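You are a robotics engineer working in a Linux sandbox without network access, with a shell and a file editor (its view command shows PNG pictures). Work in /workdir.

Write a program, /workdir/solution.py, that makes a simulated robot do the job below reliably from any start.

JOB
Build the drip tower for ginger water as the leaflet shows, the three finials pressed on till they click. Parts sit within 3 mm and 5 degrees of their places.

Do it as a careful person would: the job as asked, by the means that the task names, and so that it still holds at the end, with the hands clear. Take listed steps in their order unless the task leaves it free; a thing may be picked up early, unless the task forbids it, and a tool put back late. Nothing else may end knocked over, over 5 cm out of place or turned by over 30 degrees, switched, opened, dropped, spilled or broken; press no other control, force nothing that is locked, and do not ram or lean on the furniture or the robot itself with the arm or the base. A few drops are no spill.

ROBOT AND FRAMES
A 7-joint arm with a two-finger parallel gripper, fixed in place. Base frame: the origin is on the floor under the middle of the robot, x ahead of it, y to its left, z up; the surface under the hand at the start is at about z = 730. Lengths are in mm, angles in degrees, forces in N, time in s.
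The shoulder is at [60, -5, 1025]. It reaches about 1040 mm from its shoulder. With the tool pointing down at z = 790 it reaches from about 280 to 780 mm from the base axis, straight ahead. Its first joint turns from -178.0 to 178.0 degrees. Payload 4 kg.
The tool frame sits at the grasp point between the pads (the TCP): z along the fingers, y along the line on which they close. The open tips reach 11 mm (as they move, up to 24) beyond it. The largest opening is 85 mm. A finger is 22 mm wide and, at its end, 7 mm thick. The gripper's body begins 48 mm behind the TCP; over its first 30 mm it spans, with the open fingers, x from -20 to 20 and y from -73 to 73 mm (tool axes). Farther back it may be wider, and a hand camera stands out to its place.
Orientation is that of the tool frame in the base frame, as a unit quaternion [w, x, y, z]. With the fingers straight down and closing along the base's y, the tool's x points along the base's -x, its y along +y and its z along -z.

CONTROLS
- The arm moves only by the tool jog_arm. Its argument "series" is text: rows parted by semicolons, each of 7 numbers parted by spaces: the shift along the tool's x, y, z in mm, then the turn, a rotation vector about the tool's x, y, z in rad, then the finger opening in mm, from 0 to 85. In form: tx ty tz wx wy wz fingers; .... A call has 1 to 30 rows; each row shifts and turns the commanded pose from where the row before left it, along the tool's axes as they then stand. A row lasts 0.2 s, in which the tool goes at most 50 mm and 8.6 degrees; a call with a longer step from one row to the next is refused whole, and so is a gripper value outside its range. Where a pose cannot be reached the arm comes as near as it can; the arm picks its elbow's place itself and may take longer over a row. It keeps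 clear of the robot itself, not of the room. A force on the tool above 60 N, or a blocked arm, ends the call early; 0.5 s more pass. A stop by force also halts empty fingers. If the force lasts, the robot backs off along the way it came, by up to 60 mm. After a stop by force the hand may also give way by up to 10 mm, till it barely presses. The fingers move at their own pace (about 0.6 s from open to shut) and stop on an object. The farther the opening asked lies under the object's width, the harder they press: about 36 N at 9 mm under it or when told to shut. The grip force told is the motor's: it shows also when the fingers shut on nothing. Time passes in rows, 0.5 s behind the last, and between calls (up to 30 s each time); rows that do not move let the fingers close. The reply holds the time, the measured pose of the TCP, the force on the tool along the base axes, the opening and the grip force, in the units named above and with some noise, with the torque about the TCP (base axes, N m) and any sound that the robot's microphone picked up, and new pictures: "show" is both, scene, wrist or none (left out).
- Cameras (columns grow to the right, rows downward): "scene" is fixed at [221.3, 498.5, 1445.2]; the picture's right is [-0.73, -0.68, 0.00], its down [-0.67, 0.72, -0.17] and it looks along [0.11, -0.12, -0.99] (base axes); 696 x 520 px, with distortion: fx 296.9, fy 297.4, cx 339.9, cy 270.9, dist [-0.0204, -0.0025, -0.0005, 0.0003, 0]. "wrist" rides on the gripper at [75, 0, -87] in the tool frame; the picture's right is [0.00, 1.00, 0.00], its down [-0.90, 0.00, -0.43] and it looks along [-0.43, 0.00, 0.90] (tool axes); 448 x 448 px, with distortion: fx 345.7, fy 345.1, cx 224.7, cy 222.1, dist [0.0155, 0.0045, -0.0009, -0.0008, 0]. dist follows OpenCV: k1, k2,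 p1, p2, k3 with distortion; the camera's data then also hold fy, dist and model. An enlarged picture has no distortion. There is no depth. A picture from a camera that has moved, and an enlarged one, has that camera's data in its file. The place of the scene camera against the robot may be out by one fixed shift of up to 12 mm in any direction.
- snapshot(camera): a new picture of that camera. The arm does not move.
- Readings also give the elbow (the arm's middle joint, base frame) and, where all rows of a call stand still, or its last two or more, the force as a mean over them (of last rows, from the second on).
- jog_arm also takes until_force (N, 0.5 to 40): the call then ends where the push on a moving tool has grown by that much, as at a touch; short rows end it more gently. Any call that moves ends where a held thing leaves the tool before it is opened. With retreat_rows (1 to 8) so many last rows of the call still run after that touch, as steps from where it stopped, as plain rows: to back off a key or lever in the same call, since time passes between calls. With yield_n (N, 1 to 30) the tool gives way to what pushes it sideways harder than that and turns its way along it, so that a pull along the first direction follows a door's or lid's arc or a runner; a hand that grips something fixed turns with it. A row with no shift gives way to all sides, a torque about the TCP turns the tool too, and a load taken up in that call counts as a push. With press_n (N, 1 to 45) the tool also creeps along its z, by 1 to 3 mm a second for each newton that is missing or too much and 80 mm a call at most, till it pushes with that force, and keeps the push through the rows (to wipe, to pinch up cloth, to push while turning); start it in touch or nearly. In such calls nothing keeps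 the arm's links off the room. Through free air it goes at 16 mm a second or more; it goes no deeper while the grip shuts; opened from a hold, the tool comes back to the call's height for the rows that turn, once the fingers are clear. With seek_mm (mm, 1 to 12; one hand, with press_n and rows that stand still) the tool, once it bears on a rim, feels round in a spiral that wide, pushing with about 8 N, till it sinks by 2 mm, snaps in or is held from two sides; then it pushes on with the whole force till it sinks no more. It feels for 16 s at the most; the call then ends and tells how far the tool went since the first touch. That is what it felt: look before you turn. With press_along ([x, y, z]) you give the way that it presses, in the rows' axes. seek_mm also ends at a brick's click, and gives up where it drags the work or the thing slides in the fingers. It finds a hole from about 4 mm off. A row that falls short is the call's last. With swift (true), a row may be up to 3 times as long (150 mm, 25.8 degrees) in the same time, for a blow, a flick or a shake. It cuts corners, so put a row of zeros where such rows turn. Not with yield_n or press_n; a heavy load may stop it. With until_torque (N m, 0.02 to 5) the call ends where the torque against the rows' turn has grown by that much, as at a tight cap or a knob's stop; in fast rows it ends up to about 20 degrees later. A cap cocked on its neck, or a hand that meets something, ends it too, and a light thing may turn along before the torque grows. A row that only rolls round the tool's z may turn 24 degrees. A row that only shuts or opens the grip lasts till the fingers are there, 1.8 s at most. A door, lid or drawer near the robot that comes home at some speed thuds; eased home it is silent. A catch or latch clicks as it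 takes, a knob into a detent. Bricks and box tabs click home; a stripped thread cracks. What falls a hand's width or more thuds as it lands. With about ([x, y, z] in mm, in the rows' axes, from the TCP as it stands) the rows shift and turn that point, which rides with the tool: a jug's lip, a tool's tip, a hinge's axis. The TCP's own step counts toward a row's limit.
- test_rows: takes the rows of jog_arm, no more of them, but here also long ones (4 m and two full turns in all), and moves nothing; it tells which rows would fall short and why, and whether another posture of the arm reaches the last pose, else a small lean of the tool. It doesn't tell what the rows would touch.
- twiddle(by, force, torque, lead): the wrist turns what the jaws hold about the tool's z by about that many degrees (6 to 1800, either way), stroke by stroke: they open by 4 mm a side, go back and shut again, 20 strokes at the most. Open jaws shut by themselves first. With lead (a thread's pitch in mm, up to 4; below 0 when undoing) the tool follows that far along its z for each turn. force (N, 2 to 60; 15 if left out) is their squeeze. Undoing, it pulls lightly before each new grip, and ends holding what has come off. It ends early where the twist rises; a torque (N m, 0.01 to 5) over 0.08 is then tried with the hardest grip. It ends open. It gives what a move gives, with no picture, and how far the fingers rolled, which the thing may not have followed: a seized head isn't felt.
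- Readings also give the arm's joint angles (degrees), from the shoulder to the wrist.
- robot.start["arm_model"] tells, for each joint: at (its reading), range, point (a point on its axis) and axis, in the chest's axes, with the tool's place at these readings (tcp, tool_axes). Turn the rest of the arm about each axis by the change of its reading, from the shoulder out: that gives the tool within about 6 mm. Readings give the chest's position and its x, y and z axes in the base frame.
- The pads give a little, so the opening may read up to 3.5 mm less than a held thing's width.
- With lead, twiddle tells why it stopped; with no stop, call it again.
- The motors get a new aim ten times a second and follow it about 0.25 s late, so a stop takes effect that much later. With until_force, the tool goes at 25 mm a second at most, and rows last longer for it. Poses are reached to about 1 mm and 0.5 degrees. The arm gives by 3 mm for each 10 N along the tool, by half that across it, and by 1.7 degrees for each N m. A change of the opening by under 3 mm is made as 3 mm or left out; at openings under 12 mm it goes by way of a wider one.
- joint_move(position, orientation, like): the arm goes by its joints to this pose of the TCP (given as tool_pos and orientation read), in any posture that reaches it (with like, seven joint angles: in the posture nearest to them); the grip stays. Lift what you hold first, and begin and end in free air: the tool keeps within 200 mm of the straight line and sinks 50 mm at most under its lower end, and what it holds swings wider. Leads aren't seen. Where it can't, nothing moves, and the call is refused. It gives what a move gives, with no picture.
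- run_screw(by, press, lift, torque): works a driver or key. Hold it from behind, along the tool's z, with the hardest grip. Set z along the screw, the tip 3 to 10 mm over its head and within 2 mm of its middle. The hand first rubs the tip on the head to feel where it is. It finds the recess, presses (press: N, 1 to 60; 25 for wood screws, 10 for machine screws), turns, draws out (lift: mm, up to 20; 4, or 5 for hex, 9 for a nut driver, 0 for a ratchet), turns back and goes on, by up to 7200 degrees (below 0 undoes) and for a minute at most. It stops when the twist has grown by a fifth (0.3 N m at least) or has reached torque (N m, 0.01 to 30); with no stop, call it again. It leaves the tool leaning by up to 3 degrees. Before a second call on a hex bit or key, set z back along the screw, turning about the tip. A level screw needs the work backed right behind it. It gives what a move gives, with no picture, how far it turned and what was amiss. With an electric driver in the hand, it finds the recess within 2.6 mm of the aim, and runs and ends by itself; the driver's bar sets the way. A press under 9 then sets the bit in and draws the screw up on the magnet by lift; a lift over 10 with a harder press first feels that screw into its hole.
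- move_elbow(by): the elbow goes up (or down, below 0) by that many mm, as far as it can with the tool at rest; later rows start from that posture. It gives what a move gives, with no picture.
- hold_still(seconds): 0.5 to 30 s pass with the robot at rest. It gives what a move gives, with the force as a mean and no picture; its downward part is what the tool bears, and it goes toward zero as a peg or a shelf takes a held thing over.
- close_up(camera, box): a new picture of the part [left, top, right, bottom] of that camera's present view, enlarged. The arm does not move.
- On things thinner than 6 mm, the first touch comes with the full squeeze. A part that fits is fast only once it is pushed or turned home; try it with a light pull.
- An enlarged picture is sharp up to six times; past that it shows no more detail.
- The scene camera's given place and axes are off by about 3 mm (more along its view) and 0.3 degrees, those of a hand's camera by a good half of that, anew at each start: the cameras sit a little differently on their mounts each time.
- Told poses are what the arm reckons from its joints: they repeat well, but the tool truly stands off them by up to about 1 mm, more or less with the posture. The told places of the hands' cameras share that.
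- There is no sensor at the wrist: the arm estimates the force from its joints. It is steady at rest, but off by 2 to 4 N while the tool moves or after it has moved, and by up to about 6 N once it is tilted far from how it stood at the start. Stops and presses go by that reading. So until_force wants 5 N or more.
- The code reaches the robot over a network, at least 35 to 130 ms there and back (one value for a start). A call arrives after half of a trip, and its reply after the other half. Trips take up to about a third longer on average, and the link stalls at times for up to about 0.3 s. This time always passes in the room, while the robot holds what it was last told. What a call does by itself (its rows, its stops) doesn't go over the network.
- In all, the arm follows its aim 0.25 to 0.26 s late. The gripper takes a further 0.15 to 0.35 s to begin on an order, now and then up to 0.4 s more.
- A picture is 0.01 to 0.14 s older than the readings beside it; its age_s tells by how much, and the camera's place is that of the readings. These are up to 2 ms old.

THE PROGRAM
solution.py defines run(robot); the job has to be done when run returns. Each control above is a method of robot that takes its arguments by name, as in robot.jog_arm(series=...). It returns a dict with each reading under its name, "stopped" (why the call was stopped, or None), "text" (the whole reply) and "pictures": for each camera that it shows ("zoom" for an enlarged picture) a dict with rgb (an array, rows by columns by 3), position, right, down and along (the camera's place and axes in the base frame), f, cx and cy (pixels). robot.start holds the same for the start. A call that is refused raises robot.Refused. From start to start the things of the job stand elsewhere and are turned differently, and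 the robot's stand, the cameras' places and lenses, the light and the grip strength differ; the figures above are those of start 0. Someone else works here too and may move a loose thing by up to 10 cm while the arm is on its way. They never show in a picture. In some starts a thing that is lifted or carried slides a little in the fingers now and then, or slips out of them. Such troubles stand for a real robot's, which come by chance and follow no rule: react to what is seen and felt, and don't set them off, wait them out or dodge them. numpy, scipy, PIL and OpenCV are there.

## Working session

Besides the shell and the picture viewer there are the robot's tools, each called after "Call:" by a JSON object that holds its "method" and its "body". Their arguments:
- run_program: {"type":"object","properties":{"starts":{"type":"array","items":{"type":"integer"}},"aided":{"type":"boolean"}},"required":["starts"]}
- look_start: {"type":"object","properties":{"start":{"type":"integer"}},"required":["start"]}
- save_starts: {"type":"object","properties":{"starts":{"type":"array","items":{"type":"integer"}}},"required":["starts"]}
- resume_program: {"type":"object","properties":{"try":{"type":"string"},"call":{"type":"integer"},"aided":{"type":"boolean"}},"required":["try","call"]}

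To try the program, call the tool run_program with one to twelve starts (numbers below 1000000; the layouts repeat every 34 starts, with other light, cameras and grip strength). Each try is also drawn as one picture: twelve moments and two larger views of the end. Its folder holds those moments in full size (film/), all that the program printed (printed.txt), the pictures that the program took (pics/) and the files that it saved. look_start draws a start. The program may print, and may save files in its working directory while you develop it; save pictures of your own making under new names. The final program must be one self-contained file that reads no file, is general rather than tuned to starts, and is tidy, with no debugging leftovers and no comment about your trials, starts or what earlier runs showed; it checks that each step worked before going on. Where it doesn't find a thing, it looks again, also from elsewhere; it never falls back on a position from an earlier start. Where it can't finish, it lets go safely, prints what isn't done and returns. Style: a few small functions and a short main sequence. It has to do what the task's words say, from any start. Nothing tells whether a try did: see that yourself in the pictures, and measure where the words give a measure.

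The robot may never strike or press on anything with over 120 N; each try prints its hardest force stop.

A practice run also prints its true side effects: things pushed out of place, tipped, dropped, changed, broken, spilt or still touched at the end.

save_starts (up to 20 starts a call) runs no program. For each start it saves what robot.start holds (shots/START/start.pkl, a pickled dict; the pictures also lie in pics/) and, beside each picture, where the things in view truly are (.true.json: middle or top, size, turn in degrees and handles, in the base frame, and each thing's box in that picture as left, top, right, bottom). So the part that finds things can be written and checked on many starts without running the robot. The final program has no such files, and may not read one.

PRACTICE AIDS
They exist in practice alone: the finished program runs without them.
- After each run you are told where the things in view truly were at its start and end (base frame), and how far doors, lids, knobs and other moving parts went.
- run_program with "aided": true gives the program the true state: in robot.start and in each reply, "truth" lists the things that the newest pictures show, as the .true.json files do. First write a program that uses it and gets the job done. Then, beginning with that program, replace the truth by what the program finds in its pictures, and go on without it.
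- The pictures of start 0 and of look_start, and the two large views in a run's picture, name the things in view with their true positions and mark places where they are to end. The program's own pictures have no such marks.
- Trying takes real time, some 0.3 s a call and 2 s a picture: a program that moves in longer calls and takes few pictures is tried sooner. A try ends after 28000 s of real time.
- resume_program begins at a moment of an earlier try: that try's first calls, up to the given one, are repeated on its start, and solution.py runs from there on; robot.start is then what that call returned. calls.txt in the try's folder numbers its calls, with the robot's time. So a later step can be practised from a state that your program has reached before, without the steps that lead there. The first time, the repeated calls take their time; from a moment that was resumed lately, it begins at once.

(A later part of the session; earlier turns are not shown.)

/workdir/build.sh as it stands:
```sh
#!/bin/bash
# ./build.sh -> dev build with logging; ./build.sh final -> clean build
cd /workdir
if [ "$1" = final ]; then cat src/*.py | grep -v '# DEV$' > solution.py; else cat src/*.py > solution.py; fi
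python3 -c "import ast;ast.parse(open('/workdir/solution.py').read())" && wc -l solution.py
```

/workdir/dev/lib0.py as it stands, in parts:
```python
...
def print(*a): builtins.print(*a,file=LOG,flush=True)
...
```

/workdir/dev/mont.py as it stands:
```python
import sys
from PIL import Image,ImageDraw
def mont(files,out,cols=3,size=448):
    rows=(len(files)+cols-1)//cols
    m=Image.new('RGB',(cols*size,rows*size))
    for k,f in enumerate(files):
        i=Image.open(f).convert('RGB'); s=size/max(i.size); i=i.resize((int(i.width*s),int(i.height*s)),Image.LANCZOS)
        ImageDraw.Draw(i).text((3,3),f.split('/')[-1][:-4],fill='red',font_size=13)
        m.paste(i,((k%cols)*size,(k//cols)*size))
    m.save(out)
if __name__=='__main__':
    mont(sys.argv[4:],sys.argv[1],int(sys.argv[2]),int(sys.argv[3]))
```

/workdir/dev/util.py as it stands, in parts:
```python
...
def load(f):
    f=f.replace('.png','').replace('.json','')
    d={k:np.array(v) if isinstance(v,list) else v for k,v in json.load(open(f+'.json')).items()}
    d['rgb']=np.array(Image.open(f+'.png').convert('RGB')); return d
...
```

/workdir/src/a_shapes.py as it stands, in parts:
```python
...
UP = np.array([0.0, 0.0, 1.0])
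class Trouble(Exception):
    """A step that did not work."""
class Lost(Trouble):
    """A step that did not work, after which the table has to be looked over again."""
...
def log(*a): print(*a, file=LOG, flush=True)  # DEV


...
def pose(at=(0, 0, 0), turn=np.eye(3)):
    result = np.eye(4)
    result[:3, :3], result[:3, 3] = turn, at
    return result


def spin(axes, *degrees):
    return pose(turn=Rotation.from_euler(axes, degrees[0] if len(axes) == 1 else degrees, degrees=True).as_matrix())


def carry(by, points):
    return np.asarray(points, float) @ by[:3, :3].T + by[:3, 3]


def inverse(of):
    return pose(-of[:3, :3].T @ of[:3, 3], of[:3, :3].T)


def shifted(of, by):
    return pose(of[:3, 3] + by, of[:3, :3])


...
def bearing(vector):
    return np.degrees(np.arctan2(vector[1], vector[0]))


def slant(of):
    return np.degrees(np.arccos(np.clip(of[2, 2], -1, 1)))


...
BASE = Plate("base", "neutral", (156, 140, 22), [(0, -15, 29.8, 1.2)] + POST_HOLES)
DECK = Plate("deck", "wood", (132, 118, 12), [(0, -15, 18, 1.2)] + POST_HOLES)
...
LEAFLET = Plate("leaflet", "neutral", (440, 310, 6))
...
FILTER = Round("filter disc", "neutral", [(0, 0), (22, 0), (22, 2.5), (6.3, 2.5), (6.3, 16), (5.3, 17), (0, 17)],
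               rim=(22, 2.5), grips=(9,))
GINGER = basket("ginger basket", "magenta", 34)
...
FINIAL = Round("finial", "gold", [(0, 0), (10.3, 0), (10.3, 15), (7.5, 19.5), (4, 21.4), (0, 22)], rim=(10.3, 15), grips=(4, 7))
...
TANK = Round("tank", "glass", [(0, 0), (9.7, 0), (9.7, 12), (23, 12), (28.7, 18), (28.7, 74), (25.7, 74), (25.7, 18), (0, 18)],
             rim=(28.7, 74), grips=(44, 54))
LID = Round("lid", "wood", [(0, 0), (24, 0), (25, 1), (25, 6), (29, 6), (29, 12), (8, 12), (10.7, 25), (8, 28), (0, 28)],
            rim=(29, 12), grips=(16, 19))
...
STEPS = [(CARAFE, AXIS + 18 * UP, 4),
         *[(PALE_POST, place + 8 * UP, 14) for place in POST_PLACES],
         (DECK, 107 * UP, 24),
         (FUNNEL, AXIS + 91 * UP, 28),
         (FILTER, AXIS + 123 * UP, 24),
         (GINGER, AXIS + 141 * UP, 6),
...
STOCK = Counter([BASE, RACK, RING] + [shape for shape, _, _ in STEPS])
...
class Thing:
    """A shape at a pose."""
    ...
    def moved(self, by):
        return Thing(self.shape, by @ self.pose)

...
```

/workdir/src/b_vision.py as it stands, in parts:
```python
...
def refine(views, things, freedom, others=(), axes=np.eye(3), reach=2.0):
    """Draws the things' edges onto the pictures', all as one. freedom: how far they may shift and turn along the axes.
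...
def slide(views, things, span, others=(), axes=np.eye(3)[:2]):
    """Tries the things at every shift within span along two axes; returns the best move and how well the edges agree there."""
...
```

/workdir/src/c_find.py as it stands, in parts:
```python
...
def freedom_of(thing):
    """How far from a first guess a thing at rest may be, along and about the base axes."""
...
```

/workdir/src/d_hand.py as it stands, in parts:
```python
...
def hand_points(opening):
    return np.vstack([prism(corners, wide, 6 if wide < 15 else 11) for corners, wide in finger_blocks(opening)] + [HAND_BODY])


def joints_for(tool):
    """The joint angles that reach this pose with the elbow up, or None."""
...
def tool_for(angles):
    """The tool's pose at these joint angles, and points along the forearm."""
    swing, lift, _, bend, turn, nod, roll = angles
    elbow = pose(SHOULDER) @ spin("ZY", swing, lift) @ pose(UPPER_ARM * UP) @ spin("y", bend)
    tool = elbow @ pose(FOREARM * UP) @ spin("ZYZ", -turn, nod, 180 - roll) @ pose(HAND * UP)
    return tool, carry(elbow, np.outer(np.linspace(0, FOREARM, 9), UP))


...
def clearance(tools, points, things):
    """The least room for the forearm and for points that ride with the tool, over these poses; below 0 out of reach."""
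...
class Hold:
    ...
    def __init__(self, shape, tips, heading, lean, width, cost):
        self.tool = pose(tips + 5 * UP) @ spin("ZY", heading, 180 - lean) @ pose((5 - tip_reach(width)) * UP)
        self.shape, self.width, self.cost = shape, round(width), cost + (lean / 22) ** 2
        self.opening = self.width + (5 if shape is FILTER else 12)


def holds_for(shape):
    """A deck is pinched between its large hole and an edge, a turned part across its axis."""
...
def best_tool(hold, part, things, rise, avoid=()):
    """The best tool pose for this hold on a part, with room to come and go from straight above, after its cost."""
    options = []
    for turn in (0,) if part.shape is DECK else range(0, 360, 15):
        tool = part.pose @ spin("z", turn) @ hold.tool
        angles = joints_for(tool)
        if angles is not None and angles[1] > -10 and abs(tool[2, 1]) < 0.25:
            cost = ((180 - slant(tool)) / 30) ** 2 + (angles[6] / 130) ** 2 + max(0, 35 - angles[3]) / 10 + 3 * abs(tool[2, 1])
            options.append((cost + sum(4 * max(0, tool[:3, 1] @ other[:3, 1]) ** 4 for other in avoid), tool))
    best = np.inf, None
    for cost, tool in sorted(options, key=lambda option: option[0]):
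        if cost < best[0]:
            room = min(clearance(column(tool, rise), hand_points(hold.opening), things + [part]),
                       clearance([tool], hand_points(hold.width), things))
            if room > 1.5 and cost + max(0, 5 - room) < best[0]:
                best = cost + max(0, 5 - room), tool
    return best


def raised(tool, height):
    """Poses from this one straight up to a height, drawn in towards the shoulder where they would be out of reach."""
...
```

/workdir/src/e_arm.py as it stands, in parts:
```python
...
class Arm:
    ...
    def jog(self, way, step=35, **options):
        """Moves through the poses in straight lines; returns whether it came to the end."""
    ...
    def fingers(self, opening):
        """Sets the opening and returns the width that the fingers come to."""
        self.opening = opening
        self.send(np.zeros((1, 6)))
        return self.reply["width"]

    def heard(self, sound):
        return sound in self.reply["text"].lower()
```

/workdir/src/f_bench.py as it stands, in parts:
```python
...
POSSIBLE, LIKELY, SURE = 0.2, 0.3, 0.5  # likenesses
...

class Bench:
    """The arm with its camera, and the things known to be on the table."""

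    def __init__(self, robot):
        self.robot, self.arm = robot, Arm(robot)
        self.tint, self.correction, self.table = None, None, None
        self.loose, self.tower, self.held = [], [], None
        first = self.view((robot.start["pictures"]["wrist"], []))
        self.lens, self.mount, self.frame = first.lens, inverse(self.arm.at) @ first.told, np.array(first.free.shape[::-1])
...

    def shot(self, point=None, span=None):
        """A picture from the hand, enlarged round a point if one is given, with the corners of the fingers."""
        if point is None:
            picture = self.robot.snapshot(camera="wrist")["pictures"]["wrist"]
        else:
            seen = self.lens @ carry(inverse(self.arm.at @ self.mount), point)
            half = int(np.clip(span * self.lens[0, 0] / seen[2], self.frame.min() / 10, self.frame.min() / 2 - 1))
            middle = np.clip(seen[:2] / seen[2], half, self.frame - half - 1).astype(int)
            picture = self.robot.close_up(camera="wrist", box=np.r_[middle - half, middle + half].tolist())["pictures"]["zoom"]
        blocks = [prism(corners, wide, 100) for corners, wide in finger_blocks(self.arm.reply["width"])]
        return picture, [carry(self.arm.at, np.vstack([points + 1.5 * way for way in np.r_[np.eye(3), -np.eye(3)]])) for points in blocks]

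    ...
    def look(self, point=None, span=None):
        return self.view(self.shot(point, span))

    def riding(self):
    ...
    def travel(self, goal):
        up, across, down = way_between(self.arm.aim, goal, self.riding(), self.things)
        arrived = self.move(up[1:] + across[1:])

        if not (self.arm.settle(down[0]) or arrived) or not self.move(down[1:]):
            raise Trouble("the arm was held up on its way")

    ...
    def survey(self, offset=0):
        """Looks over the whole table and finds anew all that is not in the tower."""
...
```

```bash
cd /workdir; sed -n '/== filter/,$p' $(ls -d runs/*_start5 | tail -1)/log.txt | cut -c1-300
```

```text
== filter disc 362.8
plan cost 4.5 ('slant 0 0 w 13', array([-0.,  0., 33.]))
  sight 0.62 [-0.5 -1.   0. ] t0.0
  sight 0.72 [-0.3  0.3  0. ] t0.0
  width 12.8 13 [ 0.2 -0.1 -0.3]
  hold 0.84 [ 1.4 -0.  -2.7] [ 0.  -1.2  0. ] foot [ 1.2 -0.  -2.7]
  hold 0.81 [ 1.3 -0.4 -2. ] [ 0.  -1.4  0. ] foot [ 1.  -0.4 -2. ]
  tower 0.46 [ 0.2 -0.2  0. ] -0.23
  over [ 0.   0.3 27.3] [1.1, -1.0, 1.1]
  in [0.2 0.  0.3] [-1.3, -1.9, 2.9] 
  open 18.0 [-0.7, -1.3, 0.0]
  placed 0.70 [-2.   0.   2.6] t2.8
== ginger basket 404.5
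plan cost 0.0 ('slant 0 0 w 54', array([-0. ,  0. , 38.3]))
```

```bash
cd /workdir; python3 - <<'E'
s=open('/workdir/src/g_build.py').read()
s+='''
run0 = run  # DEV
def run(robot):  # DEV
    import pickle, sys  # DEV
    try: run0(robot)  # DEV
    except Exception:  # DEV
        tb, out = sys.exc_info()[2], []  # DEV
        while tb:  # DEV
            out.append((tb.tb_frame.f_code.co_name, {k: flat(v) for k, v in tb.tb_frame.f_locals.items() if flat(v) is not None})); tb = tb.tb_next  # DEV
        pickle.dump(out, open("crash.pkl", "wb")); raise  # DEV
def flat(v):  # DEV
    if isinstance(v, Thing): return ("T", v.shape.name, v.pose)  # DEV
    if isinstance(v, Bench): return dict(tower=flat(v.tower), loose=flat(v.loose), aim=v.arm.aim, held=flat(v.held))  # DEV
    if isinstance(v, (list, tuple)): return [flat(x) for x in v]  # DEV
    return v if isinstance(v, (np.ndarray, int, float, str)) else None  # DEV
'''
open('/workdir/src/g_build.py','w').write(s)
E
cat > dev/t7.py <<'E'
from data import *
import re
base=Thing(BASE,pose([535,330,730])@spin('z',131))
tower=[base]+[Thing(s,base.pose@pose(p)) for s,p,d in STEPS[:7]]
loose=[Thing(TANK,pose([602,119,730])),Thing(LID,pose([765,173,730]))]
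g=Thing(GINGER,pose([713,97,730]))
h=holds_for(GINGER)[0]
c,t=best_tool(h,g,tower+loose,100); print(c,joints_for(t))
c,s=best_tool(holds_for(FILTER)[0],tower[-1],tower[:-2],70); print(c,joints_for(s))
s=shifted(s,70*UP); t=shifted(t,100*UP)
for H in range(880,1240,40):
    up,down=raised(s,H),raised(t,H)[::-1]
    e=[joints_for(up[-1]),joints_for(down[0])]
    ac=[tool_for(a)[0] for a in np.linspace(*e,12)]
    print(H,clearance(ac,hand_points(66),tower+loose),clearance(up,hand_points(66),tower+loose),clearance(down,hand_points(66),tower+loose+[g]))
E
cd dev; python3 t7.py; grep "^found" ../runs/014_start5/log.txt
```

```text
0.0025392085234460923 [ 8.4 63.4  0.  52.1  0.  64.5  6.6]
2.2521687996625497 [34.9 46.1  0.  66.6  0.  67.3  6.1]
880 40 40 40
920 40 40 40
960 40 40 40
1000 40 40 40
1040 40 40 40
1080 40 40 40
1120 40 40 40
1160 40 40 40
1200 40 40 40
found base 0.66 [535. 330. 730.] t0|
found deck 0.83 [417. 546. 743.] t0| deck 0.76 [273. 714. 743.] t7| rack 0.73 [259. 476. 730.] t0|
found lid 0.77 [766. 173. 730.] t0| finial 0.69 [469. 206. 730.] t0| finial 0.69 [513. 184. 730.] t0| pale post 0.67 [176. 514. 750.] t0| ring 0.67 [671. 248. 730.] t0| pale post 0.66 [210. 478. 750.] t0| dark post 0.66 [289. 484. 742.] t0| dark post 0.66 [221. 557. 742.] t0| valve 0.65 [338. 448. 736.] t0| finial 0.64 [652. 182. 730.] t0| filter disc 0.64 [683. -51. 730.] t0| ginger basket 0.64 [714.  96. 730.] t0| dark post 0.63 [255. 520. 742.] t0| funnel 0.62 [282. 395. 736.] t0| lemon peel basket 0.61 [762. 337. 730.] t0| pale post 0.61 [245. 441. 750.] t0| cumin basket 0.55 [803. -47. 730.] t0|
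found carafe 0.65 [380. 267. 730.] t0| tank 0.49 [602. 119. 730.] t0|
found
```

Call:
{"method": "run_program", "body": {"starts": [5]}}

```text
start 5: the program crashed; ended at 403 s after 219 calls; force stops 0; side effects: none; picture: runs/015_start5/film.png
truly, at the start (base frame, mm): tower base middle [536.0, 329.0, 741.0], turned 131.0 degrees; pale post middle [176.0, 514.0, 811.0], turned -47.0 degrees; dark post middle [222.0, 556.0, 814.0], turned -47.0 degrees; pale post middle [211.0, 477.0, 811.0], turned -47.0 degrees; dark post middle [256.0, 520.0, 814.0], turned -47.0 degrees; pale post middle [245.0, 441.0, 811.0], turned -47.0 degrees; dark post middle [290.0, 484.0, 814.0], turned -47.0 degrees; tower deck middle [273.0, 714.0, 746.0], turned 172.0 degrees; tower deck middle [418.0, 545.0, 748.0], turned -40.0 degrees; ginger basket middle [714.0, 95.0, 747.0], turned 38.0 degrees; cumin basket middle [803.0, -49.0, 743.0], turned 127.0 degrees; lemon peel basket middle [763.0, 335.0, 743.0], turned -4.0 degrees; carafe middle [381.0, 267.0, 761.0], turned 77.0 degrees; drip funnel middle [283.0, 395.0, 764.0], turned -47.0 degrees; filter disc middle [684.0, -52.0, 738.0], turned 122.0 degrees; drip valve middle [339.0, 447.0, 760.0], turned -47.0 degrees
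truly, at the end (base frame, mm): tower base middle [536.0, 329.0, 741.0], turned 131.0 degrees; pale post middle [502.0, 299.0, 799.0], turned 174.0 degrees; dark post middle [221.0, 556.0, 814.0], turned -47.0 degrees; pale post middle [604.0, 318.0, 800.0], turned 159.0 degrees; dark post middle [256.0, 520.0, 814.0], turned -47.0 degrees; pale post middle [536.0, 398.0, 800.0], turned 174.0 degrees; dark post middle [290.0, 484.0, 814.0], turned -47.0 degrees; tower deck middle [273.0, 714.0, 746.0], turned 172.0 degrees; tower deck middle [536.0, 329.0, 843.0], turned 130.0 degrees; lemon peel basket middle [763.0, 335.0, 743.0], turned -4.0 degrees; drip funnel middle [547.0, 339.0, 849.0], turned 175.0 degrees; filter disc middle [546.0, 339.0, 862.0], turned -17.0 degrees; drip valve middle [339.0, 447.0, 760.0], turned -47.0 degrees; water tank middle [604.0, 119.0, 766.0], turned -109.0 degrees; tank lid middle [767.0, 172.0, 744.0], turned -70.0 degrees; finial middle [513.0, 183.0, 741.0], turned 138.0 degrees
Traceback (most recent call last):
  File "solution.py", line 1128, in run
    pick_up(bench, part, hold, pick)
    ~~~~~~~^^^^^^^^^^^^^^^^^^^^^^^^^
  File "solution.py", line 1050, in pick_up
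    bench.travel(shifted(tool, 100 * UP))
    ~~~~~~~~~~~~^^^^^^^^^^^^^^^^^^^^^^^^^
  File "solution.py", line 917, in travel
    up, across, down = way_between(self.arm.aim, goal, self.riding(), self.things)
                       ~~~~~~~~~~~^^^^^^^^^^^^^^^^^^^^^^^^^^^^^^^^^^^^^^^^^^^^^^^^
  File "solution.py", line 797, in way_between
    raise Trouble("there is no clear way for the hand")
<run_path>.Trouble: there is no clear way for the hand
```

```bash
cd /workdir; ./build.sh
```

```text
1144 solution.py
```

Call:
{"method": "run_program", "body": {"starts": [5]}}

```text
start 5: the program crashed; ended at 134 s after 66 calls; force stops 0; side effects: none; picture: runs/016_start5/film.png
truly, at the start (base frame, mm): tower base middle [536.0, 329.0, 741.0], turned 131.0 degrees; pale post middle [176.0, 514.0, 811.0], turned -47.0 degrees; dark post middle [222.0, 556.0, 814.0], turned -47.0 degrees; pale post middle [211.0, 477.0, 811.0], turned -47.0 degrees; dark post middle [256.0, 520.0, 814.0], turned -47.0 degrees; pale post middle [245.0, 441.0, 811.0], turned -47.0 degrees; dark post middle [290.0, 484.0, 814.0], turned -47.0 degrees; tower deck middle [273.0, 714.0, 746.0], turned 172.0 degrees; tower deck middle [418.0, 545.0, 748.0], turned -40.0 degrees; ginger basket middle [714.0, 95.0, 747.0], turned 38.0 degrees; cumin basket middle [803.0, -49.0, 743.0], turned 127.0 degrees; lemon peel basket middle [763.0, 335.0, 743.0], turned -4.0 degrees; carafe middle [381.0, 267.0, 761.0], turned 77.0 degrees; drip funnel middle [283.0, 395.0, 764.0], turned -47.0 degrees; filter disc middle [684.0, -52.0, 738.0], turned 122.0 degrees; drip valve middle [339.0, 447.0, 760.0], turned -47.0 degrees
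truly, at the end (base frame, mm): tower base middle [536.0, 329.0, 741.0], turned 131.0 degrees; pale post middle [176.0, 514.0, 811.0], turned -47.0 degrees; dark post middle [222.0, 556.0, 814.0], turned -47.0 degrees; pale post middle [211.0, 477.0, 811.0], turned -47.0 degrees; dark post middle [256.0, 520.0, 814.0], turned -47.0 degrees; pale post middle [245.0, 441.0, 811.0], turned -47.0 degrees; dark post middle [290.0, 484.0, 814.0], turned -47.0 degrees; tower deck middle [273.0, 714.0, 746.0], turned 172.0 degrees; tower deck middle [418.0, 545.0, 748.0], turned -40.0 degrees; ginger basket middle [714.0, 95.0, 747.0], turned 38.0 degrees; cumin basket middle [803.0, -49.0, 743.0], turned 127.0 degrees; lemon peel basket middle [763.0, 335.0, 743.0], turned -4.0 degrees; carafe middle [416.0, 200.0, 761.0], turned 76.0 degrees; drip funnel middle [283.0, 395.0, 764.0], turned -47.0 degrees; filter disc middle [684.0, -52.0, 738.0], turned 122.0 degrees; drip valve middle [339.0, 447.0, 760.0], turned -47.0 degrees
Traceback (most recent call last):
  File "solution.py", line 1134, in run
    try: run0(robot)  # DEV
         ~~~~^^^^^^^
  File "solution.py", line 1128, in run
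    pick_up(bench, part, hold, pick)
    ~~~~~~~^^^^^^^^^^^^^^^^^^^^^^^^^
  File "solution.py", line 1055, in pick_up
    sight(bench, part, 3) if part.shape is not DECK else 0
    ~~~~~^^^^^^^^^^^^^^^^
  File "solution.py", line 1042, in sight
    raise Lost(f"the {part.shape.name} is not where it was")
<run_path>.Lost: the carafe is not where it was
```

```bash
cd /workdir; cat > dev/crash.py <<'E'
from data import *
np.set_printoptions(precision=1,suppress=True,linewidth=170)
SH={s.name:s for s in [*STOCK,LEAFLET]}
def un(v):
    if isinstance(v,tuple) and v and isinstance(v[0],str) and v[0]=='T': return Thing(SH[v[1]],v[2])
    if isinstance(v,list): return [un(x) for x in v]
    if isinstance(v,dict): return {k:un(x) for k,x in v.items()}
    return v
def crash(d): return {n:un(l) for n,l in pickle.load(open(d+'/crash.pkl','rb'))}
E
cd dev; cat > t7.py <<'E'
from crash import *
C=crash(sorted(glob.glob('../runs/*_start5'))[-1])['way_between']
print(joints_for(C['start']),joints_for(C['goal']),C['start'],C['goal'],[w[0] for w in C['ways']])
for t in C['things']: print(t.shape.name,clearance(C['up']+C['down'],C['points'],[t]),clearance(C['across'],C['points'],[t]),end='|')
E
python3 t7.py
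```

```text
Traceback (most recent call last):
  File "/workdir/dev/t7.py", line 2, in <module>
    C=crash(sorted(glob.glob('../runs/*_start5'))[-1])['way_between']
      ~~~~~~~~~~~~~~~~~~~~~~~~~~~~~~~~~~~~~~~~~~~~~~~~^^^^^^^^^^^^^^^
KeyError: 'way_between'
```

```bash
cd /workdir; tail -5 runs/016_start5/log.txt; tail -12 runs/016_start5/calls.txt; rm -f v/a.png; python3 dev/mont.py v/a.png 4 300 $(ls runs/016_start5/pics/*zoom.png | tail -4)
```

```text
found
== carafe 117.4
plan cost 0.0 ('slant 0 0 w 58', array([-0. ,  0. , 47.4]))
  sight 0.61 [ 0.4 -0.4  0. ] t0.0
  sight 0.08 [-2.8 -1.9 -0. ] t0.0
55 109.6 s close_up
56 115.0 s jog_arm
57 117.4 s joint_move
58 117.5 s close_up
59 119.1 s jog_arm
60 124.9 s jog_arm
61 127.0 s joint_move
62 127.8 s jog_arm
63 127.9 s close_up
64 128.8 s jog_arm
65 133.6 s jog_arm
66 133.7 s close_up
```

View /workdir/v/a.png

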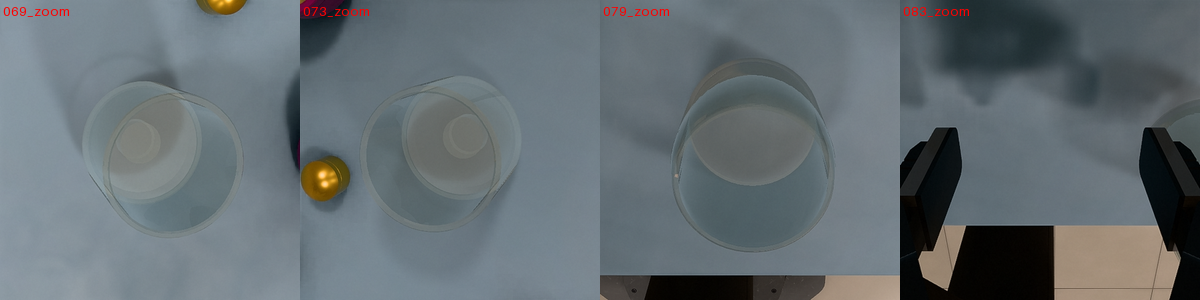

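```bash
cd /workdir; python3 - <<'E'
s=open('/workdir/src/g_build.py').read()
dev=s[s.index('\nrun0 = run'):]
open('/workdir/src/h_dev.py','w').write(dev.lstrip('\n'))
open('/workdir/src/g_build.py','w').write('''

# ---------------------------------------------------------------- picking up

PICK_RISE, PLACE_RISE, HOVER = 100, 70, 25
BETWEEN_PADS = [3, 0.3, 3, 0.3, 4, 0.3]  # how a part may shift and turn along the tool's axes


def plan_transfer(bench, parts, seat, avoid):
    """The easiest way to bring one of the parts to the seat: the part, the hold, and the tool's poses at both ends."""
    best = np.inf, None
    for hold in holds_for(seat.shape):
        place_cost, place = best_tool(hold, seat, bench.things, PLACE_RISE) if hold.cost < best[0] else (np.inf, None)
        for part in parts:
            if hold.cost + place_cost < best[0]:
                cost, pick = best_tool(hold, part, bench.others(part), PICK_RISE, avoid)
                best = min(best, (hold.cost + place_cost + cost, (part, hold, pick, place)), key=lambda entry: entry[0])
    log("plan cost %.1f" % best[0], best[1] and ("slant %.0f %.0f w %d" % (180 - slant(best[1][2]), 180 - slant(best[1][3]), best[1][1].width), best[1][1].tool[:3, 3]))  # DEV
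    return best[1]


def sight(bench, part):
    """Looks at a part at rest and corrects its pose; returns the move that this took."""
    views, others = [bench.look(part.middle, part.shape.reach + 15)], bench.others(part)
    shift = slide(views, [part], 8, others)[0]
    move, support = refine(views, [part.moved(shift)], freedom_of(part), others)
    log("  sight %.2f" % support, carry(move @ shift, part.middle) - part.middle, "t%.1f" % slant(move @ part.pose))  # DEV
    if support < LIKELY:
        raise Lost(f"the {part.shape.name} is not where it was", part)
    part.pose = move @ shift @ part.pose
    return move @ shift


def seen_in_hand(bench, guess):
    """The pose in the tool's frame at which the held part shows, and how well."""
    views = [bench.look(carry(bench.arm.at, guess.middle), guess.shape.reach + 15)]
    at = bench.arm.at
    move, support = refine(views, [guess.moved(at)], BETWEEN_PADS, axes=at[:3, :3])
    if support < 0.45:
        turned = [guess.moved(at @ spin("y", pitch)) for pitch in range(-40, 41, 5)]
        shift, _, part = max(((*slide(views, [part], 20, axes=at[:3, ::2].T[:2]), part) for part in turned), key=lambda entry: entry[1])
        again = refine(views, [part.moved(shift)], BETWEEN_PADS, axes=at[:3, :3])
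        if again[1] > support + 0.05:
            return inverse(at) @ again[0] @ shift @ part.pose, again[1]
    return inverse(at) @ move @ at @ guess.pose, support


def check_hold(bench):
    """Follows any slide of the part between the pads since it was last seen there."""
    held = bench.held
    seen, support = seen_in_hand(bench, Thing(held.shape, held.seen))
    change = seen @ inverse(held.seen)
    log("  hold %.2f" % support, carry(change, held.middle) - held.middle, np.degrees(Rotation.from_matrix(change[:3, :3]).as_rotvec()), "foot", carry(change, held.pose[:3, 3]) - held.pose[:3, 3])  # DEV
    if support < LIKELY:
        raise Trouble(f"the {held.shape.name} cannot be made out between the fingers")
    hull = carry(held.pose, held.shape.hull())
    if np.linalg.norm(carry(change, hull) - hull, axis=1).max() > 1.2:
        log("  SLID")  # DEV
        held.pose, held.seen = change @ held.pose, seen


def pick_up(bench, part, hold, tool):
    arm = bench.arm
    arm.fingers(hold.opening)
    bench.travel(shifted(tool, PICK_RISE * UP))
    above = carry(part.pose, part.shape.hull())[:, 2].max() + 10 - carry(tool, hand_points(hold.opening))[:, 2].min()
    for rise in (above, 0):
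        tool = sight(bench, part) @ tool
        if not bench.move([shifted(tool, (arm.aim[2, 3] - tool[2, 3]) * UP), shifted(tool, rise * UP)], step=5, until_force=9):
            raise Lost(f"the fingers met something by the {part.shape.name}", part)
    if np.linalg.norm(carry(sight(bench, part), tool[:3, 3]) - tool[:3, 3]) > 4:
        raise Lost(f"the {part.shape.name} shifted between the fingers", part)
    width = arm.fingers(0)
    log("  width", width, hold.width, arm.at[:3, 3] - tool[:3, 3])  # DEV
    if abs(width - hold.width) > 4:
        raise Lost(f"the fingers did not close on the {part.shape.name}", part)
    bench.loose.remove(part)
    bench.held = Held(part, arm.at, hold, width)
    bench.held.seen, support = seen_in_hand(bench, bench.held)
    d = bench.held.seen @ inverse(bench.held.pose); log("  base %.2f" % support, carry(d, bench.held.middle) - bench.held.middle, np.degrees(Rotation.from_matrix(d[:3, :3]).as_rotvec()))  # DEV
    bench.move([shifted(arm.aim, 20 * UP)], step=7)
    bench.move([shifted(tool, PICK_RISE * UP)], step=20)


# ---------------------------------------------------------------- setting down

def check_tower(bench, point, span):
    """Measures where the tower stands, by its edges round a point."""
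    views = [bench.look(point, span)]
    held = [bench.held.moved(bench.arm.at)] if bench.held else []
    move, support = refine(views, bench.tower, [2, 2, 0.01, 0.01, 0.01, 0.3], held + bench.loose)
    log("  tower %.2f" % support, carry(move, point) - point, "%.2f" % bearing(move[:, 0]))  # DEV
    if support < POSSIBLE:
        raise Lost("the tower is not where it was", bench.tower[0])
    for thing in bench.tower:
        thing.pose = move @ thing.pose


def lower(bench, target, depth):
    """Lowers the held part gently to a pose; returns how far above it the part came to rest."""
    arm, goal = bench.arm, target @ inverse(bench.held.pose)
    bench.move([shifted(goal, (depth + HOVER) * UP)], step=10)
    if bench.move([shifted(goal, (depth + 3) * UP)], step=5, until_force=9):
        log("  over", arm.at[:3, 3] - goal[:3, 3], arm.reply["contact_force"])  # DEV
        bench.move([shifted(goal, -1.5 * UP)], step=2.5, until_force=12)
    log("  in", arm.at[:3, 3] - goal[:3, 3], arm.reply["contact_force"], arm.reply["stopped"], arm.heard("click"))  # DEV
    return arm.at[2, 3] - goal[2, 3]


def press_home(bench):
    """Pushes down harder and harder till there is a click."""
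    arm = bench.arm
    for _ in range(10):
        bench.move([shifted(arm.aim, -2 * UP)], step=1)
        log("  press", arm.at[:3, 3] - arm.aim[:3, 3], arm.at[2, 3], arm.reply["contact_force"], arm.reply["text"][-150:].replace("\\n", "|") if arm.heard("click") else "")  # DEV
        if arm.heard("click") or arm.reply["contact_force"][2] > 45:
            break
    bench.move([shifted(arm.aim, (arm.at[2, 3] - arm.aim[2, 3]) * UP)], step=3)


def let_go(bench):
    opening, bench.held = bench.held.hold.opening, None
    bench.arm.fingers(opening)
    bench.move([shifted(bench.arm.aim, PLACE_RISE * UP)], step=10)


def set_down(bench, tool, depth):
    held, base = bench.held, bench.tower[0]
    place = inverse(base.pose) @ tool @ inverse(held.hold.tool)
    bench.travel(shifted(tool, (depth + HOVER) * UP))
    check_hold(bench)
    if held.shape is not DECK:
        check_tower(bench, (base.pose @ place)[:3, 3] + depth * UP, 55)
    lower(bench, base.pose @ place, depth)
    if held.shape is FINIAL:
        press_home(bench)
    let_go(bench)
    part = Thing(held.shape, base.pose @ place)
    bench.tower.append(part)
    view = bench.look(part.middle, part.shape.reach + 25)
    move, support = refine([view], [part], [2, 2, 2, 2, 2, 1], bench.things)
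    log("  placed %.2f" % support, carry(move, part.middle) - part.middle, "t%.1f" % slant(move))  # DEV


def run(robot):
    bench = Bench(robot)
    bench.arm.jog([shifted(bench.arm.at, max(0, 1070 - bench.arm.at[2, 3]) * UP)])
    bench.survey()
    for shape, place, depth in STEPS:
        log("==", shape.name, bench.arm.reply["time"])  # DEV
        for attempt in range(3):
            try:
                seat = Thing(shape, bench.tower[0].pose @ pose(place))
                part, hold, pick, tool = plan_transfer(bench, [thing for thing in bench.loose if thing.shape is shape], seat, ())
                pick_up(bench, part, hold, pick)
                set_down(bench, tool, depth)
                break
            except Lost as trouble:
                log("TROUBLE", trouble.args[0])  # DEV
                bench.move([shifted(bench.arm.aim, 100 * UP)], step=10)
                bench.survey()
''')
s=open('/workdir/src/f_bench.py').read()
s=s.replace('''class Bench:''','''class Held(Thing):
    """A part between the pads, with its pose in the tool's frame; seen is that pose as the camera measures it."""

    def __init__(self, part, tool, hold, width):
        super().__init__(part.shape, inverse(tool) @ part.pose)
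        self.pose[1, 3] = inverse(hold.tool)[1, 3] if slant(part.pose) < 15 and part.shape is not DECK else self.pose[1, 3]
        self.origin, self.hold, self.width, self.seen = part, hold, width, self.pose


class Bench:''')
s=s.replace('''    def shot(self''','''    def others(self, part):
        return [thing for thing in self.things if thing is not part]

    def shot(self''')
s=s.replace('''        return self.view(self.shot(point, span))
''','''        view = self.view(self.shot(point, span))
        log("    drift", (view.told @ inverse(self.mount))[:3, 3] - self.arm.at[:3, 3], "aim", (view.told @ inverse(self.mount))[:3, 3] - self.arm.aim[:3, 3]) if self.held else 0  # DEV
        self.arm.at = view.told @ inverse(self.mount)
        return view
''')
open('/workdir/src/f_bench.py','w').write(s)
s=open('/workdir/src/d_hand.py').read()
s=s.replace("if room > 1.5 and cost","if room > (-1.3 if part.shape is FILTER else 1.5) and cost").replace("(5 if shape is FILTER else 12)","(4 if shape is FILTER else 12)")
open('/workdir/src/d_hand.py','w').write(s)
s=open('/workdir/src/a_shapes.py').read()
s=s.replace("grips=(9,))","grips=(10,))")
open('/workdir/src/a_shapes.py','w').write(s)
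E
./build.sh
```

```text
1201 solution.py
```

Call:
{"method": "run_program", "body": {"starts": [5]}}

```text
start 5: the program crashed; ended at 372 s after 202 calls; force stops 0; side effects: none; picture: runs/017_start5/film.png
truly, at the start (base frame, mm): tower base middle [536.0, 329.0, 741.0], turned 131.0 degrees; pale post middle [176.0, 514.0, 811.0], turned -47.0 degrees; dark post middle [222.0, 556.0, 814.0], turned -47.0 degrees; pale post middle [211.0, 477.0, 811.0], turned -47.0 degrees; dark post middle [256.0, 520.0, 814.0], turned -47.0 degrees; pale post middle [245.0, 441.0, 811.0], turned -47.0 degrees; dark post middle [290.0, 484.0, 814.0], turned -47.0 degrees; tower deck middle [273.0, 714.0, 746.0], turned 172.0 degrees; tower deck middle [418.0, 545.0, 748.0], turned -40.0 degrees; ginger basket middle [714.0, 95.0, 747.0], turned 38.0 degrees; cumin basket middle [803.0, -49.0, 743.0], turned 127.0 degrees; lemon peel basket middle [763.0, 335.0, 743.0], turned -4.0 degrees; carafe middle [381.0, 267.0, 761.0], turned 77.0 degrees; drip funnel middle [283.0, 395.0, 764.0], turned -47.0 degrees; filter disc middle [684.0, -52.0, 738.0], turned 122.0 degrees; drip valve middle [339.0, 447.0, 760.0], turned -47.0 degrees
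truly, at the end (base frame, mm): tower base middle [536.0, 329.0, 741.0], turned 131.0 degrees; pale post middle [502.0, 299.0, 799.0], turned 174.0 degrees; dark post middle [221.0, 556.0, 814.0], turned -47.0 degrees; pale post middle [604.0, 318.0, 800.0], turned 159.0 degrees; dark post middle [256.0, 520.0, 814.0], turned -47.0 degrees; pale post middle [536.0, 397.0, 800.0], turned 173.0 degrees; dark post middle [290.0, 484.0, 814.0], turned -47.0 degrees; tower deck middle [273.0, 714.0, 746.0], turned 172.0 degrees; tower deck middle [536.0, 328.0, 843.0], turned 130.0 degrees; lemon peel basket middle [763.0, 335.0, 743.0], turned -4.0 degrees; drip funnel middle [547.0, 337.0, 849.0], turned 174.0 degrees; filter disc middle [684.0, -52.0, 738.0], turned 122.0 degrees; drip valve middle [339.0, 447.0, 760.0], turned -47.0 degrees; water tank middle [604.0, 119.0, 766.0], turned -109.0 degrees; finial middle [513.0, 183.0, 741.0], turned 138.0 degrees; finial middle [469.0, 204.0, 741.0], turned -1.0 degrees
Traceback (most recent call last):
  File "solution.py", line 1191, in run
    try: run0(robot)  # DEV
         ~~~~^^^^^^^
  File "solution.py", line 1180, in run
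    part, hold, pick, tool = plan_transfer(bench, [thing for thing in bench.loose if thing.shape is shape], seat, ())
    ^^^^^^^^^^^^^^^^^^^^^^
TypeError: cannot unpack non-iterable NoneType object
```

```bash
cd /workdir; sed -n '/== filter/,$p' $(ls -d runs/*_start5 | tail -1)/log.txt | cut -c1-300; cd dev; python3 t7.py 2>&1 | tail -12
```

```text
== filter disc 372.3
plan cost inf None
Traceback (most recent call last):
  File "/workdir/dev/t7.py", line 2, in <module>
    C=crash(sorted(glob.glob('../runs/*_start5'))[-1])['way_between']
      ~~~~~~~~~~~~~~~~~~~~~~~~~~~~~~~~~~~~~~~~~~~~~~~~^^^^^^^^^^^^^^^
KeyError: 'way_between'
```

```bash
cd /workdir && ls && wc -l src/*.py && cat build.sh
```

```text
build.sh
dev
pics
runs
shots
solution.py
src
start0
top.py
v
  282 src/a_shapes.py
  190 src/b_vision.py
  162 src/c_find.py
  164 src/d_hand.py
   56 src/e_arm.py
  172 src/f_bench.py
  161 src/g_build.py
   14 src/h_dev.py
 1201 total
#!/bin/bash
# ./build.sh -> dev build with logging; ./build.sh final -> clean build
cd /workdir
if [ "$1" = final ]; then cat src/*.py | grep -v '# DEV$' > solution.py; else cat src/*.py > solution.py; fi
python3 -c "import ast;ast.parse(open('/workdir/solution.py').read())" && wc -l solution.py
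```

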